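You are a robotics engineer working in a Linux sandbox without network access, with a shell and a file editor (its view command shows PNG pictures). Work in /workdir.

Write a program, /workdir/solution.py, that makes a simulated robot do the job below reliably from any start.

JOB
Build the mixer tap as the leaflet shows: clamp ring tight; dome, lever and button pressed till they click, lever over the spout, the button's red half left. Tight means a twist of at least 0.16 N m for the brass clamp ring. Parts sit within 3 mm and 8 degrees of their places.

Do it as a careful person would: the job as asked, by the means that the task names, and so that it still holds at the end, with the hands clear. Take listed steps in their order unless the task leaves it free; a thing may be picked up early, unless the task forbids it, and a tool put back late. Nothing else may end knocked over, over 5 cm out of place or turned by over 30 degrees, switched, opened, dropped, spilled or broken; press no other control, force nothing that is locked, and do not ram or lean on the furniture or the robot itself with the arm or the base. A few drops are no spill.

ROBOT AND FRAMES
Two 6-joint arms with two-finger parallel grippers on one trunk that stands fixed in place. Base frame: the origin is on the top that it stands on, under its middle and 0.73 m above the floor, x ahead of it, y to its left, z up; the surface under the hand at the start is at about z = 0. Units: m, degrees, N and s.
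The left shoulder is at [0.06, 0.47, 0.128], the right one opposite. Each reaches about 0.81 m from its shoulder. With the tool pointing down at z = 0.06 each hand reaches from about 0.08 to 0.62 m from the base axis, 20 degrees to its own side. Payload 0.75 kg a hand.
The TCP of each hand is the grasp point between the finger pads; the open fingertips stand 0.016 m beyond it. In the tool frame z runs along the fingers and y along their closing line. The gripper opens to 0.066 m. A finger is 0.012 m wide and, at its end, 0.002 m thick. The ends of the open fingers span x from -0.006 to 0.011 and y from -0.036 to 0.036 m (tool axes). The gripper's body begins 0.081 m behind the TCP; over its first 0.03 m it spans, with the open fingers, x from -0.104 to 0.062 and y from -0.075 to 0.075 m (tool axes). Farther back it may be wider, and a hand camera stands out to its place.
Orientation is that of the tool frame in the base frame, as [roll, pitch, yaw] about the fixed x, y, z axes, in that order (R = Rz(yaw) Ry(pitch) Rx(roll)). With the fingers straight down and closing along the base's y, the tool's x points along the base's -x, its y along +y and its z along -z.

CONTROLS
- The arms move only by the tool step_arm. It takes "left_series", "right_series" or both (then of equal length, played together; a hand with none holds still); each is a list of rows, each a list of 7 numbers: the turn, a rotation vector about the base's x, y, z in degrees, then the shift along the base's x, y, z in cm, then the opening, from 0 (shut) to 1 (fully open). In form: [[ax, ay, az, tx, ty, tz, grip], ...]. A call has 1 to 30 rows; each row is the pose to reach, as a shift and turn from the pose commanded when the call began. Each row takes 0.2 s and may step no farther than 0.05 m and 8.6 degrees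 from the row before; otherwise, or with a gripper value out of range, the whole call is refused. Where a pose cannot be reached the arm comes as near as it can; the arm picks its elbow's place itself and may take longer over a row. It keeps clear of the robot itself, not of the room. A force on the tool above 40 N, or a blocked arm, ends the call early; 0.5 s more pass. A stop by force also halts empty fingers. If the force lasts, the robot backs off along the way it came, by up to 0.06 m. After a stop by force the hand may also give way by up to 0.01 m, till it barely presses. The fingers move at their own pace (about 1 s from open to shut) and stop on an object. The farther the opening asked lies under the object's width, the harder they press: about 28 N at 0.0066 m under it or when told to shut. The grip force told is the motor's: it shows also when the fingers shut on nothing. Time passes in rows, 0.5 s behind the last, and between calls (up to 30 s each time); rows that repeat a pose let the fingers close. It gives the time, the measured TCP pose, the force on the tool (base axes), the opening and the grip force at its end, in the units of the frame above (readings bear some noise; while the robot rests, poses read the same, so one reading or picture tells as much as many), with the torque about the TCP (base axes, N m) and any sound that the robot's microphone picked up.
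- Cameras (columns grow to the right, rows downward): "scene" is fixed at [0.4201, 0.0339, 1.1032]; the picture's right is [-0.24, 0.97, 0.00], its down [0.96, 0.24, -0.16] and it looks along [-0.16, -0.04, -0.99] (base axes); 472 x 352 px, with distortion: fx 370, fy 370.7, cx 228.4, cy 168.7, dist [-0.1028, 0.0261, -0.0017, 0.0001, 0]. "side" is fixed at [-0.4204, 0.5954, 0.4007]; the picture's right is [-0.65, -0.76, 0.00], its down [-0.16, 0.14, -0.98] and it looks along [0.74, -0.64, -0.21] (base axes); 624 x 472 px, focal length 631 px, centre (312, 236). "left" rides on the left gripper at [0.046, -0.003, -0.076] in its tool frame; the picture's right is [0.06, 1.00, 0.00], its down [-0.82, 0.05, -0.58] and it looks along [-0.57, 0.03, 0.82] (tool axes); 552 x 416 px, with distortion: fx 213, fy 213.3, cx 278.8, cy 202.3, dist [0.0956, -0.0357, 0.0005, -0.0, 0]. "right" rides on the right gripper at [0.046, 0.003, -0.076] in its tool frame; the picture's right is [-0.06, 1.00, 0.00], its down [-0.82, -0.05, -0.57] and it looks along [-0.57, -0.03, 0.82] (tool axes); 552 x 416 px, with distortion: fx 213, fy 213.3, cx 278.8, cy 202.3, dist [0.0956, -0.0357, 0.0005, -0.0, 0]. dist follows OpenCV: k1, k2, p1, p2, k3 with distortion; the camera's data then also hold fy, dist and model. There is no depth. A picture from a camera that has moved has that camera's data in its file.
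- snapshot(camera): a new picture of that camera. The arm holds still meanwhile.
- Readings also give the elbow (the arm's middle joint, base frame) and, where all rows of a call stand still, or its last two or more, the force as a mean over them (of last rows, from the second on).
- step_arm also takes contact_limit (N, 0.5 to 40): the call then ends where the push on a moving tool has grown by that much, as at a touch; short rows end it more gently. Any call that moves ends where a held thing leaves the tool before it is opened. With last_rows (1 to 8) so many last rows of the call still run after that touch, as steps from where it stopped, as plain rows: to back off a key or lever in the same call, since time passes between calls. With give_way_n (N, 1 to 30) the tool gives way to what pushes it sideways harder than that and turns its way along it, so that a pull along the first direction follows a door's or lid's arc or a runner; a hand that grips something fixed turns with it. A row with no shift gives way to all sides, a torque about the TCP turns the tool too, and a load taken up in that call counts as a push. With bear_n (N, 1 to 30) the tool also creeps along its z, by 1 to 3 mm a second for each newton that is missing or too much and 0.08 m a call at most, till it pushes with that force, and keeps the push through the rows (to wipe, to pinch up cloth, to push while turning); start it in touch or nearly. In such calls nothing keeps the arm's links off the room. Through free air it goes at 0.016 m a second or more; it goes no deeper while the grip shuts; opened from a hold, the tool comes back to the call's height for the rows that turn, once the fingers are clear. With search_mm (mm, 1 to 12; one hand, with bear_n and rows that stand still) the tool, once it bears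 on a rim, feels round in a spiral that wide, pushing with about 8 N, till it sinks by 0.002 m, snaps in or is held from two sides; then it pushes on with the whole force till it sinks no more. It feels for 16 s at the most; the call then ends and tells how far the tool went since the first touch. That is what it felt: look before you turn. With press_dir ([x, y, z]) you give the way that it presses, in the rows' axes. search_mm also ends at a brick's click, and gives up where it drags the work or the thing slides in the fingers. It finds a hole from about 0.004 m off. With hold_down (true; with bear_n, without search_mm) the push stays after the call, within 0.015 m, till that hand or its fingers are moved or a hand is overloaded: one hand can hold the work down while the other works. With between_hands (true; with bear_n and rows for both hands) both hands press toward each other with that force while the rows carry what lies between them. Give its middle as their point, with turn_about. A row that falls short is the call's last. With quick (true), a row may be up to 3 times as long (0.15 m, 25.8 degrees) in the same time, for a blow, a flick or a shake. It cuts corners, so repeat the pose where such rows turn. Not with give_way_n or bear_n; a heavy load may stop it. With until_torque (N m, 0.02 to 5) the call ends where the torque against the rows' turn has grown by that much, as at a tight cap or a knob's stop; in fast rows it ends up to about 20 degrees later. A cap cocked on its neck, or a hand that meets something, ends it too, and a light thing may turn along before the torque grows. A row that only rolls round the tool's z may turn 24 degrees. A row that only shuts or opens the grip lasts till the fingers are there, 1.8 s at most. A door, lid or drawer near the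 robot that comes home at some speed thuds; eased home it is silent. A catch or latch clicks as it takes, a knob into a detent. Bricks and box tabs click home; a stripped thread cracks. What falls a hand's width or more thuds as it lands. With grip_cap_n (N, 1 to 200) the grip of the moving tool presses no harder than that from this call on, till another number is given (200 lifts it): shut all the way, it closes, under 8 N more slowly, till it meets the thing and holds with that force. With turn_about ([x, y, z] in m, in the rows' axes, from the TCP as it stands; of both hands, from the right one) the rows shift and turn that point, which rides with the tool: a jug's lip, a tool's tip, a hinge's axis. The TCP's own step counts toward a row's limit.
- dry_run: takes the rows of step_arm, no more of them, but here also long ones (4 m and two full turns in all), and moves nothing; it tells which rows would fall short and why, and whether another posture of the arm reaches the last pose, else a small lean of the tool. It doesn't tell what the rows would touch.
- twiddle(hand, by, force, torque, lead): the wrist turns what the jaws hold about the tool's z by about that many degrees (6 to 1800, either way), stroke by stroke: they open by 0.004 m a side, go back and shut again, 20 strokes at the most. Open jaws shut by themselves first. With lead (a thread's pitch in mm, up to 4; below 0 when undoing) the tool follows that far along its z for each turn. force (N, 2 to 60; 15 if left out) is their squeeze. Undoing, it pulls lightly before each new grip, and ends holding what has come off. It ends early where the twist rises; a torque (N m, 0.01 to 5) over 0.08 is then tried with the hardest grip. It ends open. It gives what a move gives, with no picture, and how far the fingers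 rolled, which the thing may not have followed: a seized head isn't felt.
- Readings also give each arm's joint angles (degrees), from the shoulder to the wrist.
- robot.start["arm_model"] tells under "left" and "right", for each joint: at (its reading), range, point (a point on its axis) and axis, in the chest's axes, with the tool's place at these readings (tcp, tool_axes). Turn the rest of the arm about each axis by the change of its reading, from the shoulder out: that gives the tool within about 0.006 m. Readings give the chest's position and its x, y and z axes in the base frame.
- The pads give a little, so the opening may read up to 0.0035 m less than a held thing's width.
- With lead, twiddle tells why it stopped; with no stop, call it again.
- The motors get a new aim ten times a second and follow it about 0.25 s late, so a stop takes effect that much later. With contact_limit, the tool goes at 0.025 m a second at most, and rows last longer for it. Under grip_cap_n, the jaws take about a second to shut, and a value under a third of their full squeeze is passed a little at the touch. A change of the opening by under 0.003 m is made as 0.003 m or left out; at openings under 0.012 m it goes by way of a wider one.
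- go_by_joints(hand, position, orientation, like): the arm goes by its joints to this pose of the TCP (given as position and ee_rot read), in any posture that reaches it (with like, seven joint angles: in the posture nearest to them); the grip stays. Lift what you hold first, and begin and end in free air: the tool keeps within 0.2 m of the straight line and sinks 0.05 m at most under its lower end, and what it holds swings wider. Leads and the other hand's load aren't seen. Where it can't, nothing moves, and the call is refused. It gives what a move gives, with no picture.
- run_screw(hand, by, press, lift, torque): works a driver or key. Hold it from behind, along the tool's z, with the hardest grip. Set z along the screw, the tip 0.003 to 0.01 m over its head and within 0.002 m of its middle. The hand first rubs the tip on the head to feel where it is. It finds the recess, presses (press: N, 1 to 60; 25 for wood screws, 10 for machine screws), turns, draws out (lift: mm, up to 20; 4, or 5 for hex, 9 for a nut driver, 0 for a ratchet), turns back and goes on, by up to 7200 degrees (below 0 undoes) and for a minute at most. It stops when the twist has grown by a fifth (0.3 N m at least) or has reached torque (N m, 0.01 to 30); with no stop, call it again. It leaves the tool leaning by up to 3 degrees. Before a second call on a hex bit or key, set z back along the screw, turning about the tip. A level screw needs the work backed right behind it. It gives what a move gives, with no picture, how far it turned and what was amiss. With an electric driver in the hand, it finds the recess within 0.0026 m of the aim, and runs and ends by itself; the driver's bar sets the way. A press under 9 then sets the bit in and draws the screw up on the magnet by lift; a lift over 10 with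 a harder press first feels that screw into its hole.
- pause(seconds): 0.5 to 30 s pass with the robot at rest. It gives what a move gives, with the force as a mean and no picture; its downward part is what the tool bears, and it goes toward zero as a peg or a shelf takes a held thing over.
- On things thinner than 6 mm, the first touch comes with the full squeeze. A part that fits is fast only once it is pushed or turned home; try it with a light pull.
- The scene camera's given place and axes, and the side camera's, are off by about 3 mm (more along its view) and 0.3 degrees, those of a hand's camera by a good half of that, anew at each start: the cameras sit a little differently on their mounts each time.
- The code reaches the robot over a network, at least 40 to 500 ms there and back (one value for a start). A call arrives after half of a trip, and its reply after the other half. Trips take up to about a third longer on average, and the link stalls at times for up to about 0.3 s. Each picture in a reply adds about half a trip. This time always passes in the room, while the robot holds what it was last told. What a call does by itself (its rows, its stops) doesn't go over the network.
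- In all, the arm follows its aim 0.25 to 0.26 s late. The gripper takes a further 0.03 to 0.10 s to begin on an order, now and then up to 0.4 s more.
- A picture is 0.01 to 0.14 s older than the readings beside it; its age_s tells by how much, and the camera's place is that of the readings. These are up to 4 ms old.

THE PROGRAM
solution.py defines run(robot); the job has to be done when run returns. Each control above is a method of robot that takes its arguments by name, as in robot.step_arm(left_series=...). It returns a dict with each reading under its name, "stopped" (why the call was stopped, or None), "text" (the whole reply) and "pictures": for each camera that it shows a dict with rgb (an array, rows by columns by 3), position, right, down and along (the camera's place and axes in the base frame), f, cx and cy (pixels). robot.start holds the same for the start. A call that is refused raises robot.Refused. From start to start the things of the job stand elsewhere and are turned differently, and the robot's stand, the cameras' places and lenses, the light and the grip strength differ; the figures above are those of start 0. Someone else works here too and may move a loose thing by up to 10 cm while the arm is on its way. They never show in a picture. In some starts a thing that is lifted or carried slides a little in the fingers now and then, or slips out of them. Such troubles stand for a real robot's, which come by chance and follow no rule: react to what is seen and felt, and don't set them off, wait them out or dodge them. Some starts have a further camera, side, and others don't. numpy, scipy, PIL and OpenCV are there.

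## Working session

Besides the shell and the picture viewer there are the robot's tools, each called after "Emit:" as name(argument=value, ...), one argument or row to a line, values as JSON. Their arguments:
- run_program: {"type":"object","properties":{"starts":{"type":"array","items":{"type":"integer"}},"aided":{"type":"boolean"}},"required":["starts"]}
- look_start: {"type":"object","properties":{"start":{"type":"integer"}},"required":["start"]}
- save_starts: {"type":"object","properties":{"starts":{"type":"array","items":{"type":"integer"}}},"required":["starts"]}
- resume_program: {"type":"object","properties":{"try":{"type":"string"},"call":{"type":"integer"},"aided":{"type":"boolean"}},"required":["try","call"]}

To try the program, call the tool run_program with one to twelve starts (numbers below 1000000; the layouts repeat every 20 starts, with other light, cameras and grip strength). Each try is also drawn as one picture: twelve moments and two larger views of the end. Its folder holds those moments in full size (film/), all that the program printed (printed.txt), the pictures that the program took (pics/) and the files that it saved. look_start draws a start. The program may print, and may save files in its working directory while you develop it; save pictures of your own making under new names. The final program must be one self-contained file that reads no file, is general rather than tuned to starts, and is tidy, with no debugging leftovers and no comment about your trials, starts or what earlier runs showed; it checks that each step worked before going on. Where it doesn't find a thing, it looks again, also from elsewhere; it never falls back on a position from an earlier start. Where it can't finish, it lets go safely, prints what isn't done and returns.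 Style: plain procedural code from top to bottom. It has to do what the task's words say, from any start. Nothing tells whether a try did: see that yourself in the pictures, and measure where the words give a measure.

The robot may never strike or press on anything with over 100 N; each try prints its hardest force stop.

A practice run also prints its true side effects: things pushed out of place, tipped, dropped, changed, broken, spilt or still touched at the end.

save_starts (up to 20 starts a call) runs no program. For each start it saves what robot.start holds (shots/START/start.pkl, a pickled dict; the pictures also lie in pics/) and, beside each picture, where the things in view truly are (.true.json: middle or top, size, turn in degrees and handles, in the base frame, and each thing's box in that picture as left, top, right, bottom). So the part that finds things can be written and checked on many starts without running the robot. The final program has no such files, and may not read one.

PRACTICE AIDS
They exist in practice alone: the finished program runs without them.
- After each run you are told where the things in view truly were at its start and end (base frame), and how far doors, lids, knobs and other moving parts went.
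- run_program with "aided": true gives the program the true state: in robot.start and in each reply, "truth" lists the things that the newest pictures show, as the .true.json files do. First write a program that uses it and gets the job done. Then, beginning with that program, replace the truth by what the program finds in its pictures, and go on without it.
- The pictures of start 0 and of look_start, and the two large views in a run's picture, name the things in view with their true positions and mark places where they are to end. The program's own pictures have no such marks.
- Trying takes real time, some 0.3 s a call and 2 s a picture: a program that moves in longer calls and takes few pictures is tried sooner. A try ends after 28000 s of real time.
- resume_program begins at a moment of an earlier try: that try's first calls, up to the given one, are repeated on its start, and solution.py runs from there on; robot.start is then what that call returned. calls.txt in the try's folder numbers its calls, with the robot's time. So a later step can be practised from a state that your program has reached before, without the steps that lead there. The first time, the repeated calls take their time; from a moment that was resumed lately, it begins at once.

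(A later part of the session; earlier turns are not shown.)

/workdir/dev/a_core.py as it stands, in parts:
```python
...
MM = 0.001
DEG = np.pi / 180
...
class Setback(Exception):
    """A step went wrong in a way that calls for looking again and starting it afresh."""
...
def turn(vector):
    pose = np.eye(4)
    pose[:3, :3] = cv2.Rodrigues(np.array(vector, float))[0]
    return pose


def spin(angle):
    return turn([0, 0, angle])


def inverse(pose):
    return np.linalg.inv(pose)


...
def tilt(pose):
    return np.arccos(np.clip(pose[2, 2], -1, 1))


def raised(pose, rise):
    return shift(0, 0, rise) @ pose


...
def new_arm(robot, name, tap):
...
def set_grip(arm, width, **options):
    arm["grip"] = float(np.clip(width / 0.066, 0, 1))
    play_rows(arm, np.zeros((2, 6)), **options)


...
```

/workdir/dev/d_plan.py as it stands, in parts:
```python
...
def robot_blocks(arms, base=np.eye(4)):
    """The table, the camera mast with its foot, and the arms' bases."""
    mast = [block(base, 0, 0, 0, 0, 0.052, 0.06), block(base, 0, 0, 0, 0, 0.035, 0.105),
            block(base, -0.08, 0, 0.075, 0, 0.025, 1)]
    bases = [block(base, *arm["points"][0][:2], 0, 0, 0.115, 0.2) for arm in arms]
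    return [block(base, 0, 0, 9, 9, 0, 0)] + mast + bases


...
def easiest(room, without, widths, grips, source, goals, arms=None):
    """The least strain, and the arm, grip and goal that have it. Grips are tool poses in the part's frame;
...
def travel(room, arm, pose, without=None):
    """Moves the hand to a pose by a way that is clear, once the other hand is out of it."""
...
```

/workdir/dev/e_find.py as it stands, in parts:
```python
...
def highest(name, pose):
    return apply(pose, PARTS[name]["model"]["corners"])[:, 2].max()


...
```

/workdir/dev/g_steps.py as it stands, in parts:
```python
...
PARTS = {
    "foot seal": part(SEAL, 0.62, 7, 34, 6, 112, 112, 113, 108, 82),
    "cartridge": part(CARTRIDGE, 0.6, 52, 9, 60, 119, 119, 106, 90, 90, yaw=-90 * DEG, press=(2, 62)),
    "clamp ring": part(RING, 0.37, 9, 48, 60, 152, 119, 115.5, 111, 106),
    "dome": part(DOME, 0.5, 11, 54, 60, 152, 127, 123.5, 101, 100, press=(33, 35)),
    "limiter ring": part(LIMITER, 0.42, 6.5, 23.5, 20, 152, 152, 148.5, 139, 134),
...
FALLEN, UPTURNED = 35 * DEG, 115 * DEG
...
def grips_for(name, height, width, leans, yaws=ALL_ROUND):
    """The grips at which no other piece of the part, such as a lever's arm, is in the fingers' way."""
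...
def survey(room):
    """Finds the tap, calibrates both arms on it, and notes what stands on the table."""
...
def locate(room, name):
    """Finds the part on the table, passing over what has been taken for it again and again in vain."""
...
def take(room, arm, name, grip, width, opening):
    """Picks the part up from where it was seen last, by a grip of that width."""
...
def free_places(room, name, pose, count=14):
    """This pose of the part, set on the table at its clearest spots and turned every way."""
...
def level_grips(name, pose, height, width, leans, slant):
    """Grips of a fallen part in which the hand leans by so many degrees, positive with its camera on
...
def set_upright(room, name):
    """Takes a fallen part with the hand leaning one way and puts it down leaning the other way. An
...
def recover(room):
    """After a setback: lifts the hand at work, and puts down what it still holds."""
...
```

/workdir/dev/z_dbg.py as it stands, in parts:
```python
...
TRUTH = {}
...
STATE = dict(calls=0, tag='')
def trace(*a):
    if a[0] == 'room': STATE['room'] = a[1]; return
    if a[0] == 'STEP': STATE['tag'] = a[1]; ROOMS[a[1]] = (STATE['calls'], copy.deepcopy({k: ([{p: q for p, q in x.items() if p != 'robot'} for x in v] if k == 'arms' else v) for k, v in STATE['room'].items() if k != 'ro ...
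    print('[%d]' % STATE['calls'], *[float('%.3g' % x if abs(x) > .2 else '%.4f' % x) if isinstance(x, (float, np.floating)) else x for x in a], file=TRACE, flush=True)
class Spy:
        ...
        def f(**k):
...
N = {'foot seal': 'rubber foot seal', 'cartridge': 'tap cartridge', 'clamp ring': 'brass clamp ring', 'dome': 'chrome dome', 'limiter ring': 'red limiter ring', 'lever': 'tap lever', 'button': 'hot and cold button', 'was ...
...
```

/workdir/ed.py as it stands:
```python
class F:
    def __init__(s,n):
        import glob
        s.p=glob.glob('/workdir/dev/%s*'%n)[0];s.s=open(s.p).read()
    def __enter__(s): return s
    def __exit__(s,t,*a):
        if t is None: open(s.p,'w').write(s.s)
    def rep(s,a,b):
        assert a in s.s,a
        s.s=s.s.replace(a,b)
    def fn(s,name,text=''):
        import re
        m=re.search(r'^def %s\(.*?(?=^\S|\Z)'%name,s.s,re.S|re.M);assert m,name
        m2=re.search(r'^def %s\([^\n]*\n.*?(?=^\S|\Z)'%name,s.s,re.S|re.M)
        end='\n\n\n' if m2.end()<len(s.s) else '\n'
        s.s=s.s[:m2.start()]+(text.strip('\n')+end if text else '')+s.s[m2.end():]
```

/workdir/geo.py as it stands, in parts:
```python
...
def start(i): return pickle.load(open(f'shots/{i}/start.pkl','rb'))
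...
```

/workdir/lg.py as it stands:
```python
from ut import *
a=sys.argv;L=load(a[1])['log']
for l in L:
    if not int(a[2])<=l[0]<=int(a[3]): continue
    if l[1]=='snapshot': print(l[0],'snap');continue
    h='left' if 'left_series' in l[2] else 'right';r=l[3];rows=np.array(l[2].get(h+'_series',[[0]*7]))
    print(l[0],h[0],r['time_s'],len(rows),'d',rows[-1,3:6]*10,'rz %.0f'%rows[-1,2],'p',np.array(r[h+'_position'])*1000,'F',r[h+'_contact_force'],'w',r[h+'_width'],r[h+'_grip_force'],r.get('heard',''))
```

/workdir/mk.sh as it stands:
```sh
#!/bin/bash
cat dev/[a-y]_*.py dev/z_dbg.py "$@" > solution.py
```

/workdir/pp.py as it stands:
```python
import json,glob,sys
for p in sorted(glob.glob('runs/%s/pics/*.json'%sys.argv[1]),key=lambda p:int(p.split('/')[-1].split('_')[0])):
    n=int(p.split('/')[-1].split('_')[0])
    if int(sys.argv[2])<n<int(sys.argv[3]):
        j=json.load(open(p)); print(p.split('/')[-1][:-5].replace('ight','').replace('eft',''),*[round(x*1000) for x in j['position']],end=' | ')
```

View /workdir/runs/039_start249/film.png

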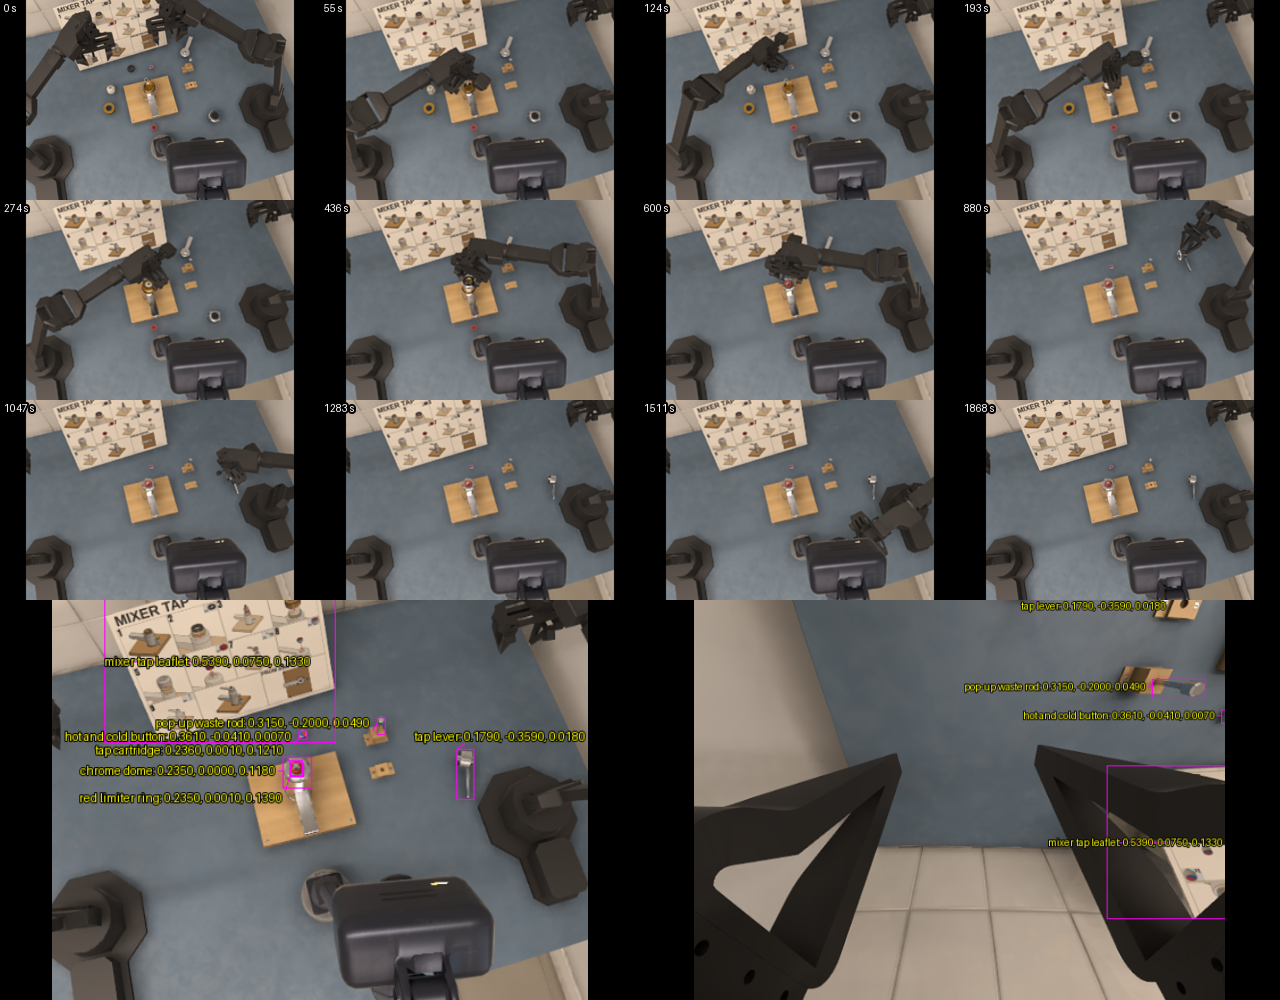

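```bash
cd /workdir && python3 lg.py 039_start249 393 402 | cut -c1-260; python3 pp.py 039_start249 0 200 | sed -n 75,110p; sed -n 1,110p dev/b_model.py
```

```text
393 snap
394 r 810.4 25 d [ -1.1   3.2 -14.4] rz 161 p [ 394.3 -377.8   83.5] F [-2.6, 1.4, 0.2] w 0.0515 0.0 
395 snap
396 r 812.7 3 d [ -1.9   0.4 -26.3] rz -0 p [ 396.5 -376.5   60.7] F [0.6, 0.3, 1.8] w 0.0515 0.2 
397 r 813.9 1 d [-3.2 -1.8  1.2] rz -0 p [ 394.  -377.9   61. ] F [0.1, 0.5, 0.9] w 0.0515 0.1 
398 r 815.0 1 d [ 2.4  2.2 -0.3] rz 0 p [ 394.5 -376.4   60.8] F [0.0, 1.2, 2.2] w 0.0515 0.1 
399 snap
400 r 817.3 3 d [ -2.8   0.4 -27.8] rz 1 p [ 393.4 -376.8   36.3] F [3.6, 0.4, 7.5] w 0.0515 0.2 
401 snap
402 r 819.7 3 d [ 2.7 -0.5  6.8] rz -0 p [ 391.6 -376.6   33.9] F [0.3, 0.6, 0.0] w 0.0515 0.5 


# ---------------------------------------------------------------- the parts' shapes

# Colours. PLAIN is table or wood, SHINY grey or dark, PAINTED red or blue, and ANY what a mirror may show.
PLAIN, DARK, RED, BLUE, BRASS, GREY, SHINY, PAINTED, ANY = range(9)


def slab_corners(slab):
    return np.array([[side * half, y, z] for y, half, foot, top in slab
                     for side, z in ((-1, foot), (1, foot), (1, top), (-1, top))], float)


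def shape(profile, slabs=(), lines=(), rests=((90, 0),), hole=ANY, fluke=0.16):
    """A part in its own frame (on its axis, at its foot), from sizes in mm.

    profile: the closed outline that is spun round the axis, as (radius, height, colour of the face
    that follows, whether the corner shows as an edge); slabs: square pieces along y, as a colour and
    two sections (y, half width, foot, top); lines: further straight edges; rests: how it can lie
    when it has fallen, as degrees about y and about its axis; hole: the colour seen through it;
    fluke: by how much a wrong fit can beat the right one."""
    solid = np.zeros((480, 140), np.uint8)
    cv2.fillPoly(solid, [np.rint(np.array(profile)[:, :2] * 4).astype(np.int32)], 1)
    edges, walls, faces, colours = [], [], [], []
    angles = np.linspace(0, 2 * np.pi, 25)
    rim = np.c_[np.cos(angles), np.sin(angles), 0 * angles]
    for (radius, height, colour, sharp), (next_radius, next_height, _, _) in zip(profile, profile[1:] + profile[:1]):
        if sharp:
            angles = np.linspace(0, 2 * np.pi, int(16 + 2.2 * radius), endpoint=False)
            cos, sin, zero = np.cos(angles), np.sin(angles), 0 * angles
            edges.append(np.c_[radius * cos, radius * sin, height + zero, -sin, cos, zero])
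        if radius == next_radius > 0 and next_height > height:
            walls.append((radius, height, next_height))
        one, other = rim * radius + [0, 0, height], rim * next_radius + [0, 0, next_height]
        for k in range(24 if radius or next_radius else 0):
            faces.append([one[k], one[k + 1], other[k + 1], other[k]])
            colours.append(colour)
    lines = list(lines)
    for colour, *sections in slabs:
        corners = slab_corners(sections)
        for k in range(4):
            after = (k + 1) % 4
            lines += [corners[[k, after]], corners[[k + 4, after + 4]], corners[[k, k + 4]]]
            faces.append(corners[[k, k + 4, after + 4, after]])
        faces += [corners[:4], corners[:3:-1]]
        colours += [colour] * 6
    edges += [segment(a, b, 3 + int(np.linalg.norm(np.subtract(a, b)) / 3)) for a, b in lines]
    faces = np.array(faces) * MM
    return dict(solid=cv2.erode(solid, np.ones((3, 3), np.uint8)).astype(bool),
                edges=np.vstack(edges) * np.r_[[MM] * 3, [1] * 3], walls=np.array(walls) * MM,
                slabs=[np.array(sections) * MM for _, *sections in slabs], faces=faces,
                colours=np.array(colours), corners=np.unique(faces.reshape(-1, 3).round(5), axis=0),
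                middle=np.array([0, 0, faces[..., 2].max() / 2]), rests=np.array(rests) * DEG, hole=hole, fluke=fluke)


BODY = shape([(0, 18, ANY, 0), (27.5, 18, ANY, 0), (27.5, 100, GREY, 1), (21, 100, BRASS, 0), (21, 112, BRASS, 1),
              (18, 112, BRASS, 1), (18, 82, BRASS, 0), (0, 82, BRASS, 0)])
SEAL = shape([(10.3, 0, DARK, 1), (16.7, 0, DARK, 1), (16.7, 8, DARK, 1), (10.3, 8, DARK, 1)], fluke=0.5)
CARTRIDGE = shape([(0, 0, BLUE, 0), (17.5, 0, BLUE, 1), (17.5, 8.4, GREY, 1), (17.5, 31.2, GREY, 1),
                   (12.1, 31.2, GREY, 0), (12.1, 43.4, GREY, 1), (0, 43.4, GREY, 0)],
                  [(GREY, (-4.5, 4.5, 43.4, 62), (4.5, 4.5, 43.4, 62)), (BLUE, (17.3, 3, 0, 20), (20.5, 3, 0, 20))],
                  rests=((90, -45),))
RING = shape([(22, 0, BRASS, 1), (24, 0, BRASS, 1), (24, 19.5, BRASS, 1), (12.5, 20, BRASS, 1),
              (13.2, 16, BRASS, 0), (22, 16, BRASS, 1)], rests=((90, 0), (180, 0)), hole=DARK)
DOME = shape([(25, 0, GREY, 1), (27, 0, ANY, 1), (27, 28, GREY, 1), (20.8, 35, GREY, 1),
              (14.7, 35, SHINY, 1), (14.7, 33, GREY, 0), (25, 27, SHINY, 1)], rests=((90, 0), (180, 0)), hole=DARK)
LIMITER = shape([(6.9, 0, RED, 1), (11.8, 0, RED, 1), (11.8, 9, RED, 1), (6.9, 9, RED, 1)], fluke=0.32)
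LEVER = shape([(0, 9, SHINY, 0), (7, 9, GREY, 1), (18, 9, SHINY, 0), (18, 0, GREY, 1), (22, 0, ANY, 1),
               (22, 21.3, GREY, 1), (20, 24, GREY, 1), (8.4, 24, ANY, 1), (8.4, 30, GREY, 1), (5.5, 30, GREY, 1),
               (4.3, 28.8, ANY, 1), (4.3, 24, ANY, 0), (0, 24, GREY, 0)],
              [(GREY, (-84, 7.2, 25, 28.4), (-20, 8.2, 18, 22))],
              rests=((90, 10), (90, 170), (146, 3), (146, 177), (180, 0)), fluke=0.24)
BUTTON = shape([(0, 0, GREY, 0), (3.2, 0, SHINY, 1), (3.2, 5.8, GREY, 1), (9, 5.8, ANY, 1), (9, 13, GREY, 1),
                (8, 14, BLUE, 1), (0, 14, BLUE, 0)], lines=[((0, -7, 14), (0, 0, 14)), ((0, 0, 14), (0, 7, 14))] * 2,
               rests=((45, 0), (90, 0), (180, 0)), fluke=0.4)
BUTTON["colours"][(BUTTON["colours"] == BLUE) & (BUTTON["faces"][..., 0].mean(1) < 0)] = RED
ROD = shape([(0, 0, GREY, 0), (3, 0, ANY, 1), (3, 72, ANY, 0), (7, 76, ANY, 0), (7, 89, SHINY, 1),
             (5.8, 90, SHINY, 1), (0, 90, GREY, 0)], rests=((87, 0),), fluke=0.36)


def hidden_by(model, eye, points):
    """Which points the part hides from eye; all in the part's frame."""
    ways = eye - points
    ways /= np.linalg.norm(ways, axis=1)[:, None]
    probes = points[:, None] + np.geomspace(0.8 * MM, 0.09, 36)[:, None] * ways[:, None]
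    x, y, z = np.moveaxis(probes, -1, 0)
    rows, columns = np.rint(z * 4000).astype(int), np.rint(np.hypot(x, y) * 4000).astype(int)
    inside = (rows > 0) & model["solid"][np.clip(rows, 0, 479), np.minimum(columns, 139)]
    for slab in model["slabs"]:
        half, foot, top = (np.interp(y, slab[:, 0], slab[:, k], left=0, right=0) for k in (1, 2, 3))
        inside |= (np.abs(x) < half - 0.1 * MM) & (z > foot + 0.1 * MM) & (z < top - 0.1 * MM)
    return inside.any(1)


def visible_edges(view, model, pose):
    """Points and tangents, in the part's frame, of the edges that the view shows."""
    eye = apply(inverse(pose), view["pose"][:3, 3])
    edges = [model["edges"]]
    for radius, foot, top in model["walls"]:
        if np.hypot(*eye[:2]) > 1.2 * radius:
            for sign in (-1, 1):
                angle = np.arctan2(eye[1], eye[0]) + sign * np.arccos(radius / np.hypot(*eye[:2]))
                x, y = radius * np.cos(angle), radius * np.sin(angle)
                edges.append(segment((x, y, foot), (x, y, top), 2 + int((top - foot) / (3 * MM))))
    edges = np.vstack(edges)
    edges = edges[~hidden_by(model, eye, edges[:, :3])]
    points = apply(pose, edges[:, :3])
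    beyond = apply(inverse(view["tool"]), points)[:, 2] > FINGERTIP
    hidden = beyond & behind_fingers(view, project(view, points))
    for other, place in view.get("in the way", []):
```

```bash
cd /workdir && cat x2.py x1.py; sed -n 1,200p dev/e_find.py
```

```text
def main(robot):
    tap = np.eye(4)
    arms = [new_arm(robot, name, tap) for name in ("left", "right")]
    room = {"robot": robot, "tap": tap, "arms": arms, "fixtures": robot_blocks(arms), "stands": [], "places": {},
            "done": [], "looks": [], "found": [], "times": Counter(), "scene offset": np.eye(4)}
    trace("room", room)
    rng = np.random.default_rng(int(np.asarray(robot.start['pictures']['scene']['rgb']).sum()))
    survey(room)
    for name in WHICH:
        trace("STEP", name); spec = PARTS[name]; dropped = troubled = False; story = []; c0 = STATE['calls']
        for _ in range(8):
            try:
                if troubled: recover(room)
                troubled = False
                pose = locate(room, name)
                story.append('%d/%d' % (round(tilt(pose) / DEG), TRUTH[N[name]]['tilt']))
                if not dropped and tilt(pose) < FALLEN:
                    if name == 'cartridge': pose = room['places'][name] = find_lug(room, pose)
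                    arm, grip, _ = plan(room, name, spec['width'] + 0.02, grips_for(name, spec['pad'], spec['width'], LEANS), (pose, .05), [(pose, .05)])
                    take(room, arm, name, grip, spec['width'], spec['width'] + 0.02); held = arm['held']['pose']
                    ang = rng.uniform(60, 85) if name not in ('cartridge', 'waste rod') else 25
                    rest = turn([0, ang * DEG, 0]) if name == 'lever' else turn(held[1, :3] * ang * DEG)
                    h = rng.uniform(.04, .08)
                    goal = plan(room, None, .066, [inverse(held)], None, [(raised(p, h), 0) for r in (rest, inverse(rest)) for p, _ in free_places(room, name, r, 6)], [arm])[2]
                    travel(room, arm, goal @ inverse(held)); set_grip(arm, .066); set_grip(arm, 0); dropped = True
                    raise Setback('drop')
                if tilt(pose) < FALLEN: story.append('OK'); break
                if name == 'waste rod':
                    bring(room, name); p = sight_on_tap(room, name); story.append(str(TRUTH[N[name]]['centre']))
                    if p is not None: story.append('OK'); break
                else: set_upright(room, name)
            except (Setback, robot.Refused) as e:
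                trace('SETBACK', name, e); troubled = True; story.append(str(e)[:30])
        print(name, STATE['calls'] - c0, story)
WHICH = ['button', 'waste rod', 'cartridge', 'limiter ring', 'dome', 'lever', 'clamp ring']
def plan(*q):
    least, *best = easiest(*q)
    if least == np.inf: raise Setback("no plan")
    return best
def main(robot):
    room = revive(robot, '024_start81', 607)
    name = 'button'; spec = PARTS[name]
    room['places'][name] = pose = sight_on_tap(room, name)
    for cx in (13, 11, 8.5):
        width, height = spec["press"]
        upright = shift(*apply(pose, [0, 0, height]))
        grips = [g @ shift(*PAD) @ shift(-cx * MM, 0, -0.0163) for g in grips_at(0.0, ALL_ROUND, [18 * DEG])]
        arm, grip, _ = plan(room, name, width, grips, (raised(upright, 0.02), 0), [(raised(upright, 0.02), 0)])
        touch = upright @ grip
        arm["grip"] = width / 0.066
        travel(room, arm, at_height(touch, max(touch[2, 3], spec["over"] + 0.01) + 0.02))
        set_grip(arm, width, grip_cap_n=200)
        move(arm, raised(touch, 0.012), 0.01)
        touch = inverse(look_at_tap(arm)[1]) @ touch
        settle(arm, raised(touch, 0.003), level=2 * MM)
        dip(arm, 0.008)
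        for load in (6, 10, 14):
            move(arm, at_height(touch, true_pose(arm)[2, 3] - 0.003), 0.002, load)
            look(arm); t = TRUTH[N[name]]
            print(cx, load, arm['push'], arm['clicks'], t['centre'], t['tilt'], t['foot_top_z'], (true_pose(arm) - touch)[:3, 3] / MM)
        ease_off(arm)
        move(arm, raised(touch, 0.022), 0.012)


# ---------------------------------------------------------------- finding things

TABLE_X, TABLE_Y = (-0.35, 0.3), (-0.52, 0.53)   # where things are looked for, in the tap's frame
MARGIN = 0.007   # of bare table or wood that is expected round a part
TAP_OUTLINE = [((-26, 26, 18, 112), (26, 26, 18, 112)), ((-122, 17, 62, 85), (0, 17, 62, 85)),
               ((0, 7, 18, 60), (57, 7, 18, 60))]   # body, spout and the rod's tube, as slabs
UPRIGHT = ((0.0, 0.0),)
ROD_IN_STAND, STAND_TOP = 0.004, 0.034   # the heights of the rod's foot and of its stand


def tints(view):
    """How much lighter, warmer and greener each pixel is than the table round it, as logarithms."""
    logs = np.log(cv2.GaussianBlur(view["rgb"], (0, 0), 0.6) + 8)
    values = logs @ np.array([[1 / 3, 1, -0.5], [1 / 3, 0, 1], [1 / 3, -1, -0.5]], np.float32)
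    coarse = cv2.resize(values, None, fx=0.25, fy=0.25, interpolation=cv2.INTER_AREA)
    lit = coarse[..., 0] > np.log(50)
    table = np.median(coarse[lit & (coarse[..., 1] < np.percentile(coarse[lit, 1], 15))], axis=0)
    weights = np.all(np.abs(coarse - table) < [0.7, 0.14, 0.05], axis=2).astype(np.float32)
    local = (cv2.GaussianBlur(coarse * weights[..., None], (0, 0), 5) + 1e-3 * table) \
        / (cv2.GaussianBlur(weights, (0, 0), 5)[..., None] + 1e-3)
    return values - cv2.resize(local, values.shape[1::-1])


def ramp(values, none, full):
    return np.clip((values - none) / (full - none), 0, 1)


def colours_in(view):
    """For each colour, how far each pixel has it; for PLAIN, how far it has any of the others."""
    if "colours" not in view:
        light, warm, green = np.moveaxis(tints(view), 2, 0)
        dull = ramp(ndimage.maximum_filter(warm, 3), 0.55, 0.42) * ramp(np.abs(green), 0.09, 0.05)
        glare = ramp(light, 0.35, 0.5) * ramp(ndimage.maximum_filter(green, 41 if "tool" in view else 7), 0.09, 0.14)
        colours = {RED: ramp(green, -0.08, -0.28) * ramp(warm, 0.1, 0.35), BLUE: ramp(warm + green, -0.06, -0.25),
                   BRASS: np.maximum(ramp(green, 0.08, 0.16), glare),
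                   DARK: ramp(np.minimum(warm, 0.25) - light, 0.25, 0.55) * ramp(warm, 0.7, 0.5),
                   GREY: np.maximum(ramp(warm, 0.06, 0.16) * ramp(light, -0.25, -0.05), ramp(light, 0.25, 0.45)) * dull}
        colours[PLAIN] = np.max(list(colours.values()), axis=0)
        colours[SHINY] = np.maximum(colours[GREY], colours[DARK])
        colours[PAINTED] = np.maximum(colours[RED], colours[BLUE])
        colours["wood"] = ramp(warm, 0.4, 0.6) * ramp(np.abs(green - 0.06), 0.08, 0.04)
        colours["table"] = ramp(np.abs(warm), 0.16, 0.06) * ramp(np.abs(light), 0.6, 0.3)
        colours["seen"] = np.ones_like(light)
        if "tool" in view:
            free = ~behind_fingers(view, np.indices(light.shape[::-1]).T)
            colours = {name: shown * free for name, shown in colours.items()}
        view["colours"] = colours
    return view["colours"]


def cleared(room, view, others=()):
    """The view with the tap, and these other parts, blanked out."""
    outlines = [apply(room["tap"] @ spin(-90 * DEG), slab_corners(slab) * MM) for slab in TAP_OUTLINE]
    outlines += [apply(pose, PARTS[name]["model"]["corners"]) for name, pose in room["places"].items()
                 if name in others or name in room["done"]]
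    covered = np.zeros(view["rgb"].shape[:2], np.uint8)
    for points in outlines:
        pixels = project(view, points)
        if (pixels[:, 0] > -999).any():
            cv2.fillConvexPoly(covered, cv2.convexHull(np.int32(np.rint(pixels[pixels[:, 0] > -999]))), 1)
    free = ndimage.maximum_filter(covered, 3) == 0
    return dict(view, colours={name: shown * free for name, shown in colours_in(view).items()})


def share_of(view, colour, points):
    """How much of a colour the view shows at a two-dimensional array of points."""
    return np.nan_to_num(sample(colours_in(view)[colour], project(view, points))).mean()


def ground_grid(frame, half, cell):
    steps = np.arange(-round(half / cell), round(half / cell) + 1) * cell
    return apply(frame, np.stack(np.meshgrid(steps, steps, [0.0]), -1)[:, :, 0])


def stencil(model, pose, eye, centre, cell):
    """The part's colours as eye sees them against a level grid round centre, with a PLAIN margin."""
    faces = apply(pose, model["faces"])
    ways = faces.mean(1) - eye
    normals = np.cross(faces[:, 2] - faces[:, 0], faces[:, 3] - faces[:, 1])
    facing = (normals * ways).sum(1)
    mirrors_ceiling = ways[:, 2] * (normals ** 2).sum(1) > 2 * facing * normals[:, 2]
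    colours = np.where((model["colours"] == ANY) & mirrors_ceiling, GREY, model["colours"])
    if model is BUTTON and tilt(pose) > FALLEN:
        colours[np.isin(colours, (RED, BLUE))] = PAINTED
    cast = (eye - centre + (faces - eye) * (centre[2] - eye[2]) / (faces[..., 2:] - eye[2]))[..., :2] / cell
    half = int(np.abs(cast).max() + MARGIN / cell) + 1
    image = np.zeros((2 * half + 1, 2 * half + 1), np.uint8)
    cast = np.rint((cast + half) * 16).astype(np.int32)
    for k in np.argsort(-np.linalg.norm(ways, axis=1)):
        if facing[k] < 0:
            cv2.fillConvexPoly(image, cast[k], int(colours[k]), shift=4)
    image[ndimage.binary_fill_holes(image) & (image == PLAIN)] = model["hole"]
    beside = cv2.distanceTransform(np.uint8(image == PLAIN), cv2.DIST_L2, 3)
    image[(beside > MARGIN / cell) | (beside > 0) & (beside < 1.5)] = ANY
    return image


def likeness(view, model, pose, reach=0.0, margin=True):
    """How well the picture shows the part's colours (1 at best), with bare ground round it if margin,
    at each place of a grid round the pose; and those places."""
    eye, middle = view["pose"][:3, 3], apply(pose, model["middle"])
    cell = min(np.linalg.norm(eye - middle) / view["focal"][0], 1.5 * MM)
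    image = stencil(model, pose, eye, middle, cell)
    steps = round(reach / cell)
    pixels = project(view, ground_grid(shift(*middle), (steps + len(image) // 2) * cell, cell))

    def overlap(colour, area):
        shown = np.nan_to_num(sample(colours_in(view)[colour], pixels))
        return cv2.matchTemplate(shown, np.float32(area), cv2.TM_CCORR).ravel()

    body = (image != PLAIN) & (image != ANY)
    scores = sum(overlap(colour, image == colour) for colour in np.unique(image[body]))
    scores = scores / np.maximum(overlap("seen", body), 0.6 * body.sum() + 1)
    if margin:
        scores -= overlap(PLAIN, image == PLAIN) / (image == PLAIN).sum()
    return scores, ground_grid(shift(*pose[:3, 3]), steps * cell, cell).reshape(-1, 3)


def shifted_to_match(view, name, pose, reach, margin=True):
    """The best likeness of the part within reach of this pose, and the pose shifted there."""
    scores, places = likeness(view, PARTS[name]["model"], pose, reach, margin)
    return scores.max(), shift(*(places[scores.argmax()] - pose[:3, 3])) @ pose


def find_patch(view, evidence, height, inner, outer):
    """The frame in which the evidence is highest in an inner rectangle and lowest in the rest of an
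    outer one (each as two corners), on a level at that height; and the contrast between them."""
    cell, best = 0.004, (-np.inf, None)
    half = np.abs(outer).max()
    spots = ground_grid(np.eye(4), half, cell)[..., :2]
    inside, around = (np.all((spots > low) & (spots < high), axis=2) for low, high in (inner, outer))
    around &= ~inside
    weights = np.float32(inside / inside.sum() - around / around.sum())
    for yaw in np.arange(-30, 31, 1.5) * DEG:
        frame = shift(0.35, 0, height) @ spin(yaw)
        shown = np.nan_to_num(sample(evidence, project(view, ground_grid(frame, 0.32 + half, cell))))
        scores = cv2.matchTemplate(shown, weights, cv2.TM_CCORR).ravel()
        if scores.max() > best[0]:
            best = scores.max(), shift(*ground_grid(frame, 0.32, cell).reshape(-1, 3)[scores.argmax()]) @ spin(yaw)
    return at_height(best[1], 0), best[0]


def find_tap(view):
    """The tap's frame by its board; None if the view does not show it."""
    low, high = np.array([BOARD_X, BOARD_Y]).T
    tap, contrast = find_patch(view, colours_in(view)["wood"] - colours_in(view)["table"], BOARD_TOP,
                               (low, high), (low - 0.023, high + 0.023))
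    if contrast < 0.6:
        return None
    guess = inverse(tap) @ view["pose"]
    spread = leeway((4, 4, 3), (0.1, 0.1, 2))
    spread[:3, 5] = np.cross([0, 0, spread[5, 5]], guess[:3, 3])
    pose, _, _, count = fit_board(view, guess, spread @ spread.T)
    trace("tap", contrast, count)
    tap = view["pose"] @ inverse(pose)
    return shift(*tap[:2, 3]) @ spin(heading(tap)) if count >= 35 else None


def find_leaflet(view):
    """The leaflet, which leans back from its foot, as obstacles; none if the view does not show it."""
    foot, contrast = find_patch(view, colours_in(view)[GREY] - colours_in(view)["table"], 0.0,
                                ((0, -0.21), (0.02, 0.21)), ((-0.02, -0.26), (0.02, 0.26)))
    trace("leaflet", contrast, foot[:2, 3] / MM, heading(foot) / DEG)
    return [block(foot, 0.1 + back, 0, 0.1, 0.215, 0, 1.43 * back + 0.02)
            for back in np.arange(0, 0.19, 0.015)] if contrast > 0.9 else []


def ground_at(room, points):
    x, y, _ = apply(inverse(room["tap"]), points).T
    return BOARD_TOP * ((x > BOARD_X[0]) & (x < BOARD_X[1]) & (y > BOARD_Y[0]) & (y < BOARD_Y[1]))


def on_even_ground(room, name, pose):
    corners = apply(pose, PARTS[name]["model"]["corners"])
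    corners = corners[corners[:, 2] < corners[:, 2].min() + BOARD_TOP]
    clear = not room["stands"] or gaps(np.array(room["stands"]), np.c_[corners[:, :2], 0 * corners[:, :2]]).min() > 0
    level = len(set(ground_at(room, corners))) == 1 and lowest(name, pose) < 2 * BOARD_TOP
    return level and (clear or name == "waste rod")


def rest_poses(name, rests=UPRIGHT, step=15):
    """The part resting on the ground in these ways and in every direction, its middle over the origin."""
    model, poses = PARTS[name]["model"], []
    for angle, roll in rests:
        directed = name == "lever" or angle < np.pi and (angle or name == "button")
        for yaw in np.arange(0, 360, step if directed else 360) * DEG:
            pose = spin(yaw) @ turn([0, angle, 0]) @ spin(roll) @ shift(*-model["middle"])
            poses.append(raised(pose, ROD_IN_STAND * (name == "waste rod" and angle == 0) - lowest(name, pose)))
    return poses


def lowest(name, pose):
    return apply(pose, PARTS[name]["model"]["corners"])[:, 2].min()


def highest(name, pose):
    return apply(pose, PARTS[name]["model"]["corners"])[:, 2].max()
```

```bash
cd /workdir && cat > /tmp/e.py <<'E'
from ed import F
with F('g_') as f:
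    f.rep('''    grips = []
    for lean, yaw in product(leans, yaws):''', '''    grips, by_its_top = [], height > highest(name, np.eye(4))
    for lean, yaw in product(leans, yaws):''')
    f.rep('''        if not np.any((np.abs(y) > width / 2 + 0.5 * MM) & (back > 0) & (np.abs(x - PAD[0]) < 7 * MM + 0.45 * back)):
            grips.append(grip)''', '''        in_the_way = (np.abs(y) > width / 2 + 0.5 * MM) & (back > 0) & (np.abs(x - PAD[0]) < 7 * MM + 0.45 * back)
        if by_its_top or not in_the_way.any():
            grips.append(grip)''')
    f.rep('''        grips = level_grips(name, pose, height, width, leans, 37 if name == "lever" else 12)
''', '''        grips = level_grips(name, pose, height, width, leans, 37 if name == "lever" and tilt(pose) > UPTURNED else 12)
''')
    f.rep('''    height, width = (0.026, 0.035) if name == "cartridge" else (spec["pad"], spec["width"])
    rests = [np.eye(4)]
    if tilt(pose) > UPTURNED:
        height = min(height, 2 * spec["model"]["middle"][2] - 0.0075)
''', '''    (height, width), rests = LYING_GRIPS.get(name, (spec["pad"], spec["width"])), [np.eye(4)]
    if tilt(pose) > UPTURNED:
        height, width = min(spec["pad"], highest(name, np.eye(4)) - 0.0075), spec["width"]
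''')
    f.rep('''PAD = np.array([0.003''', '''# The parts that are gripped elsewhere when they lie on their side: at what height on them, and how wide.
LYING_GRIPS = {"cartridge": (0.026, 0.035), "lever": (0.0312, 0.0168)}
PAD = np.array([0.003''')
E
PYTHONPATH=. python3 /tmp/e.py
cat > x5.py <<'E'
def main(robot):
    tap = np.eye(4)
    arms = [new_arm(robot, name, tap) for name in ("left", "right")]
    room = {"robot": robot, "tap": tap, "arms": arms, "fixtures": robot_blocks(arms), "stands": [], "places": {},
            "done": [], "looks": [], "found": [], "times": Counter(), "scene offset": np.eye(4)}
    trace("room", room)
    rng = np.random.default_rng(int(np.asarray(robot.start['pictures']['scene']['rgb']).sum()))
    survey(room)
    for name in WHICH:
        trace("STEP", name); spec = PARTS[name]; dropped = troubled = False; story = []; c0 = STATE['calls']
        room['found'] = []
        for arm in arms: arm['snags'] = []
        for _ in range(8):
            try:
                if troubled: recover(room)
                troubled = False
                pose = locate(room, name)
                story.append('%d/%d' % (round(tilt(pose) / DEG), TRUTH[N[name]]['tilt']))
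                if not dropped and tilt(pose) < FALLEN:
                    h = rng.uniform(.04, .08); ang = rng.uniform(80, 100) * DEG
                    if rng.random() < .5: rests = [turn([0, s * ang, 0]) for s in (1, -1)]
                    else: rests = [turn([-ang - .3, 0, 0]) @ spin(rng.uniform(-.5, .5))]; h += .03
                    goals = [(raised(p, h), 0) for r in rests for p, _ in free_places(room, name, r, 4)]
                    arm, grip, goal = plan(room, name, spec['width'] + 0.02, grips_for(name, spec['pad'], spec['width'], np.array([25, -25, 35, 43]) * DEG), (pose, .05), goals)
                    take(room, arm, name, grip, spec['width'], spec['width'] + 0.02); held = arm['held']['pose']
                    travel(room, arm, goal @ inverse(held)); set_grip(arm, .066); set_grip(arm, 0); dropped = True
                    raise Setback('drop')
                if tilt(pose) < FALLEN: story.append('OK'); break
                set_upright(room, name)
            except (Setback, robot.Refused) as e:
                trace('SETBACK', name, e); troubled = True; story.append(str(e)[:30])
        print(name, STATE['calls'] - c0, story)
WHICH = ['lever'] * 3
def plan(*q):
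    least, *best = easiest(*q)
    if least == np.inf: raise Setback("no plan")
    return best
E
./mk.sh x5.py
```

```text
(no output)
```

Emit:
run_program(
  starts=[249,240,244,247],
  aided=true,
)

```text
start 249: the program ran to its end; ended at 789 s after 277 calls; force stops 0; side effects: none; picture: runs/040_start249/film.png
truly, at the start (base frame, m): rubber foot seal middle [0.38, 0.049, 0.004], turned 6.0 degrees; tap cartridge middle [0.296, 0.155, 0.031], turned -58.0 degrees; red limiter ring middle [0.092, 0.015, 0.005], turned -124.0 degrees; pop-up waste rod middle [0.315, -0.2, 0.049], turned -90.0 degrees; brass clamp ring middle [0.217, 0.18, 0.01], turned -146.0 degrees; chrome dome middle [0.071, -0.24, 0.018], turned -163.0 degrees; tap lever middle [0.415, -0.225, 0.015], turned 54.0 degrees; hot and cold button middle [0.361, -0.041, 0.007], turned 104.0 degrees; mixer tap leaflet middle [0.539, 0.075, 0.133], turned -86.0 degrees
truly, at the end (base frame, m): rubber foot seal middle [0.38, 0.049, 0.004], turned 6.0 degrees; tap cartridge middle [0.296, 0.155, 0.031], turned -58.0 degrees; red limiter ring middle [0.092, 0.015, 0.005], turned -124.0 degrees; pop-up waste rod middle [0.315, -0.2, 0.049], turned -90.0 degrees; brass clamp ring middle [0.217, 0.18, 0.01], turned -146.0 degrees; chrome dome middle [0.071, -0.24, 0.018], turned -163.0 degrees; tap lever middle [0.479, -0.238, 0.015], turned 116.0 degrees; hot and cold button middle [0.361, -0.041, 0.007], turned 104.0 degrees; mixer tap leaflet middle [0.539, 0.075, 0.133], turned -86.0 degrees
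lever 50 ['0/0', 'drop', '180/180', 'stopped in row 9 (right hand):', '0/0', 'OK']
lever 142 ['0/0', 'drop', '180/180', 'stopped in row 16 (right hand)', '180/180', '90/90', 'stopped in row 1 (right hand):', '90/90', '0/0', 'OK']
lever 52 ['0/0', 'drop', '90/90', '0/0', 'OK']

start 240: the program ran to its end; ended at 461 s after 214 calls; force stops 0; side effects: none; picture: runs/040_start240/film.png
truly, at the start (base frame, m): rubber foot seal middle [0.458, -0.016, 0.004], turned 137.0 degrees; tap cartridge middle [0.458, 0.241, 0.031], turned -145.0 degrees; red limiter ring middle [0.373, 0.17, 0.005], turned -56.0 degrees; pop-up waste rod middle [0.415, -0.2, 0.049], turned -90.0 degrees; brass clamp ring middle [0.213, 0.379, 0.01], turned -87.0 degrees; chrome dome middle [0.246, -0.185, 0.018], turned -20.0 degrees; tap lever middle [0.348, -0.364, 0.015], turned -176.0 degrees; hot and cold button middle [0.415, -0.29, 0.007], turned 70.0 degrees; mixer tap leaflet middle [0.612, 0.02, 0.133], turned -87.0 degrees
truly, at the end (base frame, m): rubber foot seal middle [0.458, -0.016, 0.004], turned 137.0 degrees; tap cartridge middle [0.458, 0.241, 0.031], turned -145.0 degrees; red limiter ring middle [0.373, 0.17, 0.005], turned -56.0 degrees; pop-up waste rod middle [0.415, -0.2, 0.049], turned -90.0 degrees; brass clamp ring middle [0.213, 0.379, 0.01], turned -87.0 degrees; chrome dome middle [0.246, -0.185, 0.018], turned -20.0 degrees; tap lever middle [0.421, 0.345, 0.015], turned 61.0 degrees; hot and cold button middle [0.415, -0.29, 0.007], turned 70.0 degrees; mixer tap leaflet middle [0.612, 0.02, 0.133], turned -87.0 degrees
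lever 52 ['0/0', 'drop', '90/90', '0/0', 'OK']
lever 49 ['0/0', 'drop', '90/90', '0/0', 'OK']
lever 80 ['0/0', 'drop', '180/180', '90/90', '0/0', 'OK']

start 244: the program ran to its end; ended at 690 s after 217 calls; force stops 0; side effects: none; picture: runs/040_start244/film.png
truly, at the start (base frame, m): rubber foot seal middle [0.321, 0.203, 0.004], turned 9.0 degrees; tap cartridge middle [0.292, 0.371, 0.031], turned -89.0 degrees; red limiter ring middle [0.425, 0.051, 0.005], turned 95.0 degrees; pop-up waste rod middle [0.365, -0.15, 0.049], turned -90.0 degrees; brass clamp ring middle [0.134, 0.268, 0.01], turned -27.0 degrees; chrome dome middle [0.215, -0.197, 0.018], turned -148.0 degrees; tap lever middle [0.289, -0.376, 0.015], turned -89.0 degrees; hot and cold button middle [0.424, -0.189, 0.007], turned -166.0 degrees; mixer tap leaflet middle [0.562, 0.056, 0.133], turned -87.0 degrees
truly, at the end (base frame, m): rubber foot seal middle [0.321, 0.203, 0.004], turned 9.0 degrees; tap cartridge middle [0.292, 0.371, 0.031], turned -89.0 degrees; red limiter ring middle [0.425, 0.051, 0.005], turned 95.0 degrees; pop-up waste rod middle [0.365, -0.15, 0.049], turned -90.0 degrees; brass clamp ring middle [0.134, 0.268, 0.01], turned -27.0 degrees; chrome dome middle [0.215, -0.197, 0.018], turned -148.0 degrees; tap lever middle [0.467, -0.275, 0.015], turned 144.0 degrees; hot and cold button middle [0.424, -0.189, 0.007], turned -166.0 degrees; mixer tap leaflet middle [0.562, 0.056, 0.133], turned -87.0 degrees
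lever 73 ['0/0', 'it has moved', '0/0', 'drop', '90/90', '0/0', 'OK']
lever 29 ['0/0', 'drop', '0/0', 'OK']
lever 81 ['0/0', 'it has moved', '0/0', 'drop', '90/90', '0/0', 'OK']

start 247: the program ran to its end; ended at 667 s after 265 calls; force stops 0; side effects: none; picture: runs/040_start247/film.png
truly, at the start (base frame, m): rubber foot seal middle [0.443, 0.031, 0.004], turned 41.0 degrees; tap cartridge middle [0.252, 0.215, 0.031], turned 28.0 degrees; red limiter ring middle [0.332, 0.338, 0.005], turned 52.0 degrees; pop-up waste rod middle [0.415, -0.2, 0.049], turned -90.0 degrees; brass clamp ring middle [0.45, 0.175, 0.01], turned -26.0 degrees; chrome dome middle [0.218, -0.15, 0.018], turned 63.0 degrees; tap lever middle [0.209, -0.415, 0.015], turned -151.0 degrees; hot and cold button middle [0.479, -0.132, 0.007], turned -134.0 degrees; mixer tap leaflet middle [0.647, -0.081, 0.133], turned -91.0 degrees
truly, at the end (base frame, m): rubber foot seal middle [0.443, 0.031, 0.004], turned 41.0 degrees; tap cartridge middle [0.252, 0.215, 0.031], turned 28.0 degrees; red limiter ring middle [0.332, 0.338, 0.005], turned 52.0 degrees; pop-up waste rod middle [0.415, -0.2, 0.049], turned -90.0 degrees; brass clamp ring middle [0.45, 0.175, 0.01], turned -26.0 degrees; chrome dome middle [0.218, -0.15, 0.018], turned 63.0 degrees; tap lever middle [0.484, -0.348, 0.015], turned 120.0 degrees; hot and cold button middle [0.479, -0.132, 0.007], turned -134.0 degrees; mixer tap leaflet middle [0.647, -0.081, 0.133], turned -91.0 degrees
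lever 74 ['0/0', 'drop', '180/180', '90/90', '0/0', 'OK']
lever 84 ['0/0', 'drop', '180/180', '90/90', '0/0', 'OK']
lever 74 ['0/0', 'drop', '90/90', '0/0', 'OK']
```

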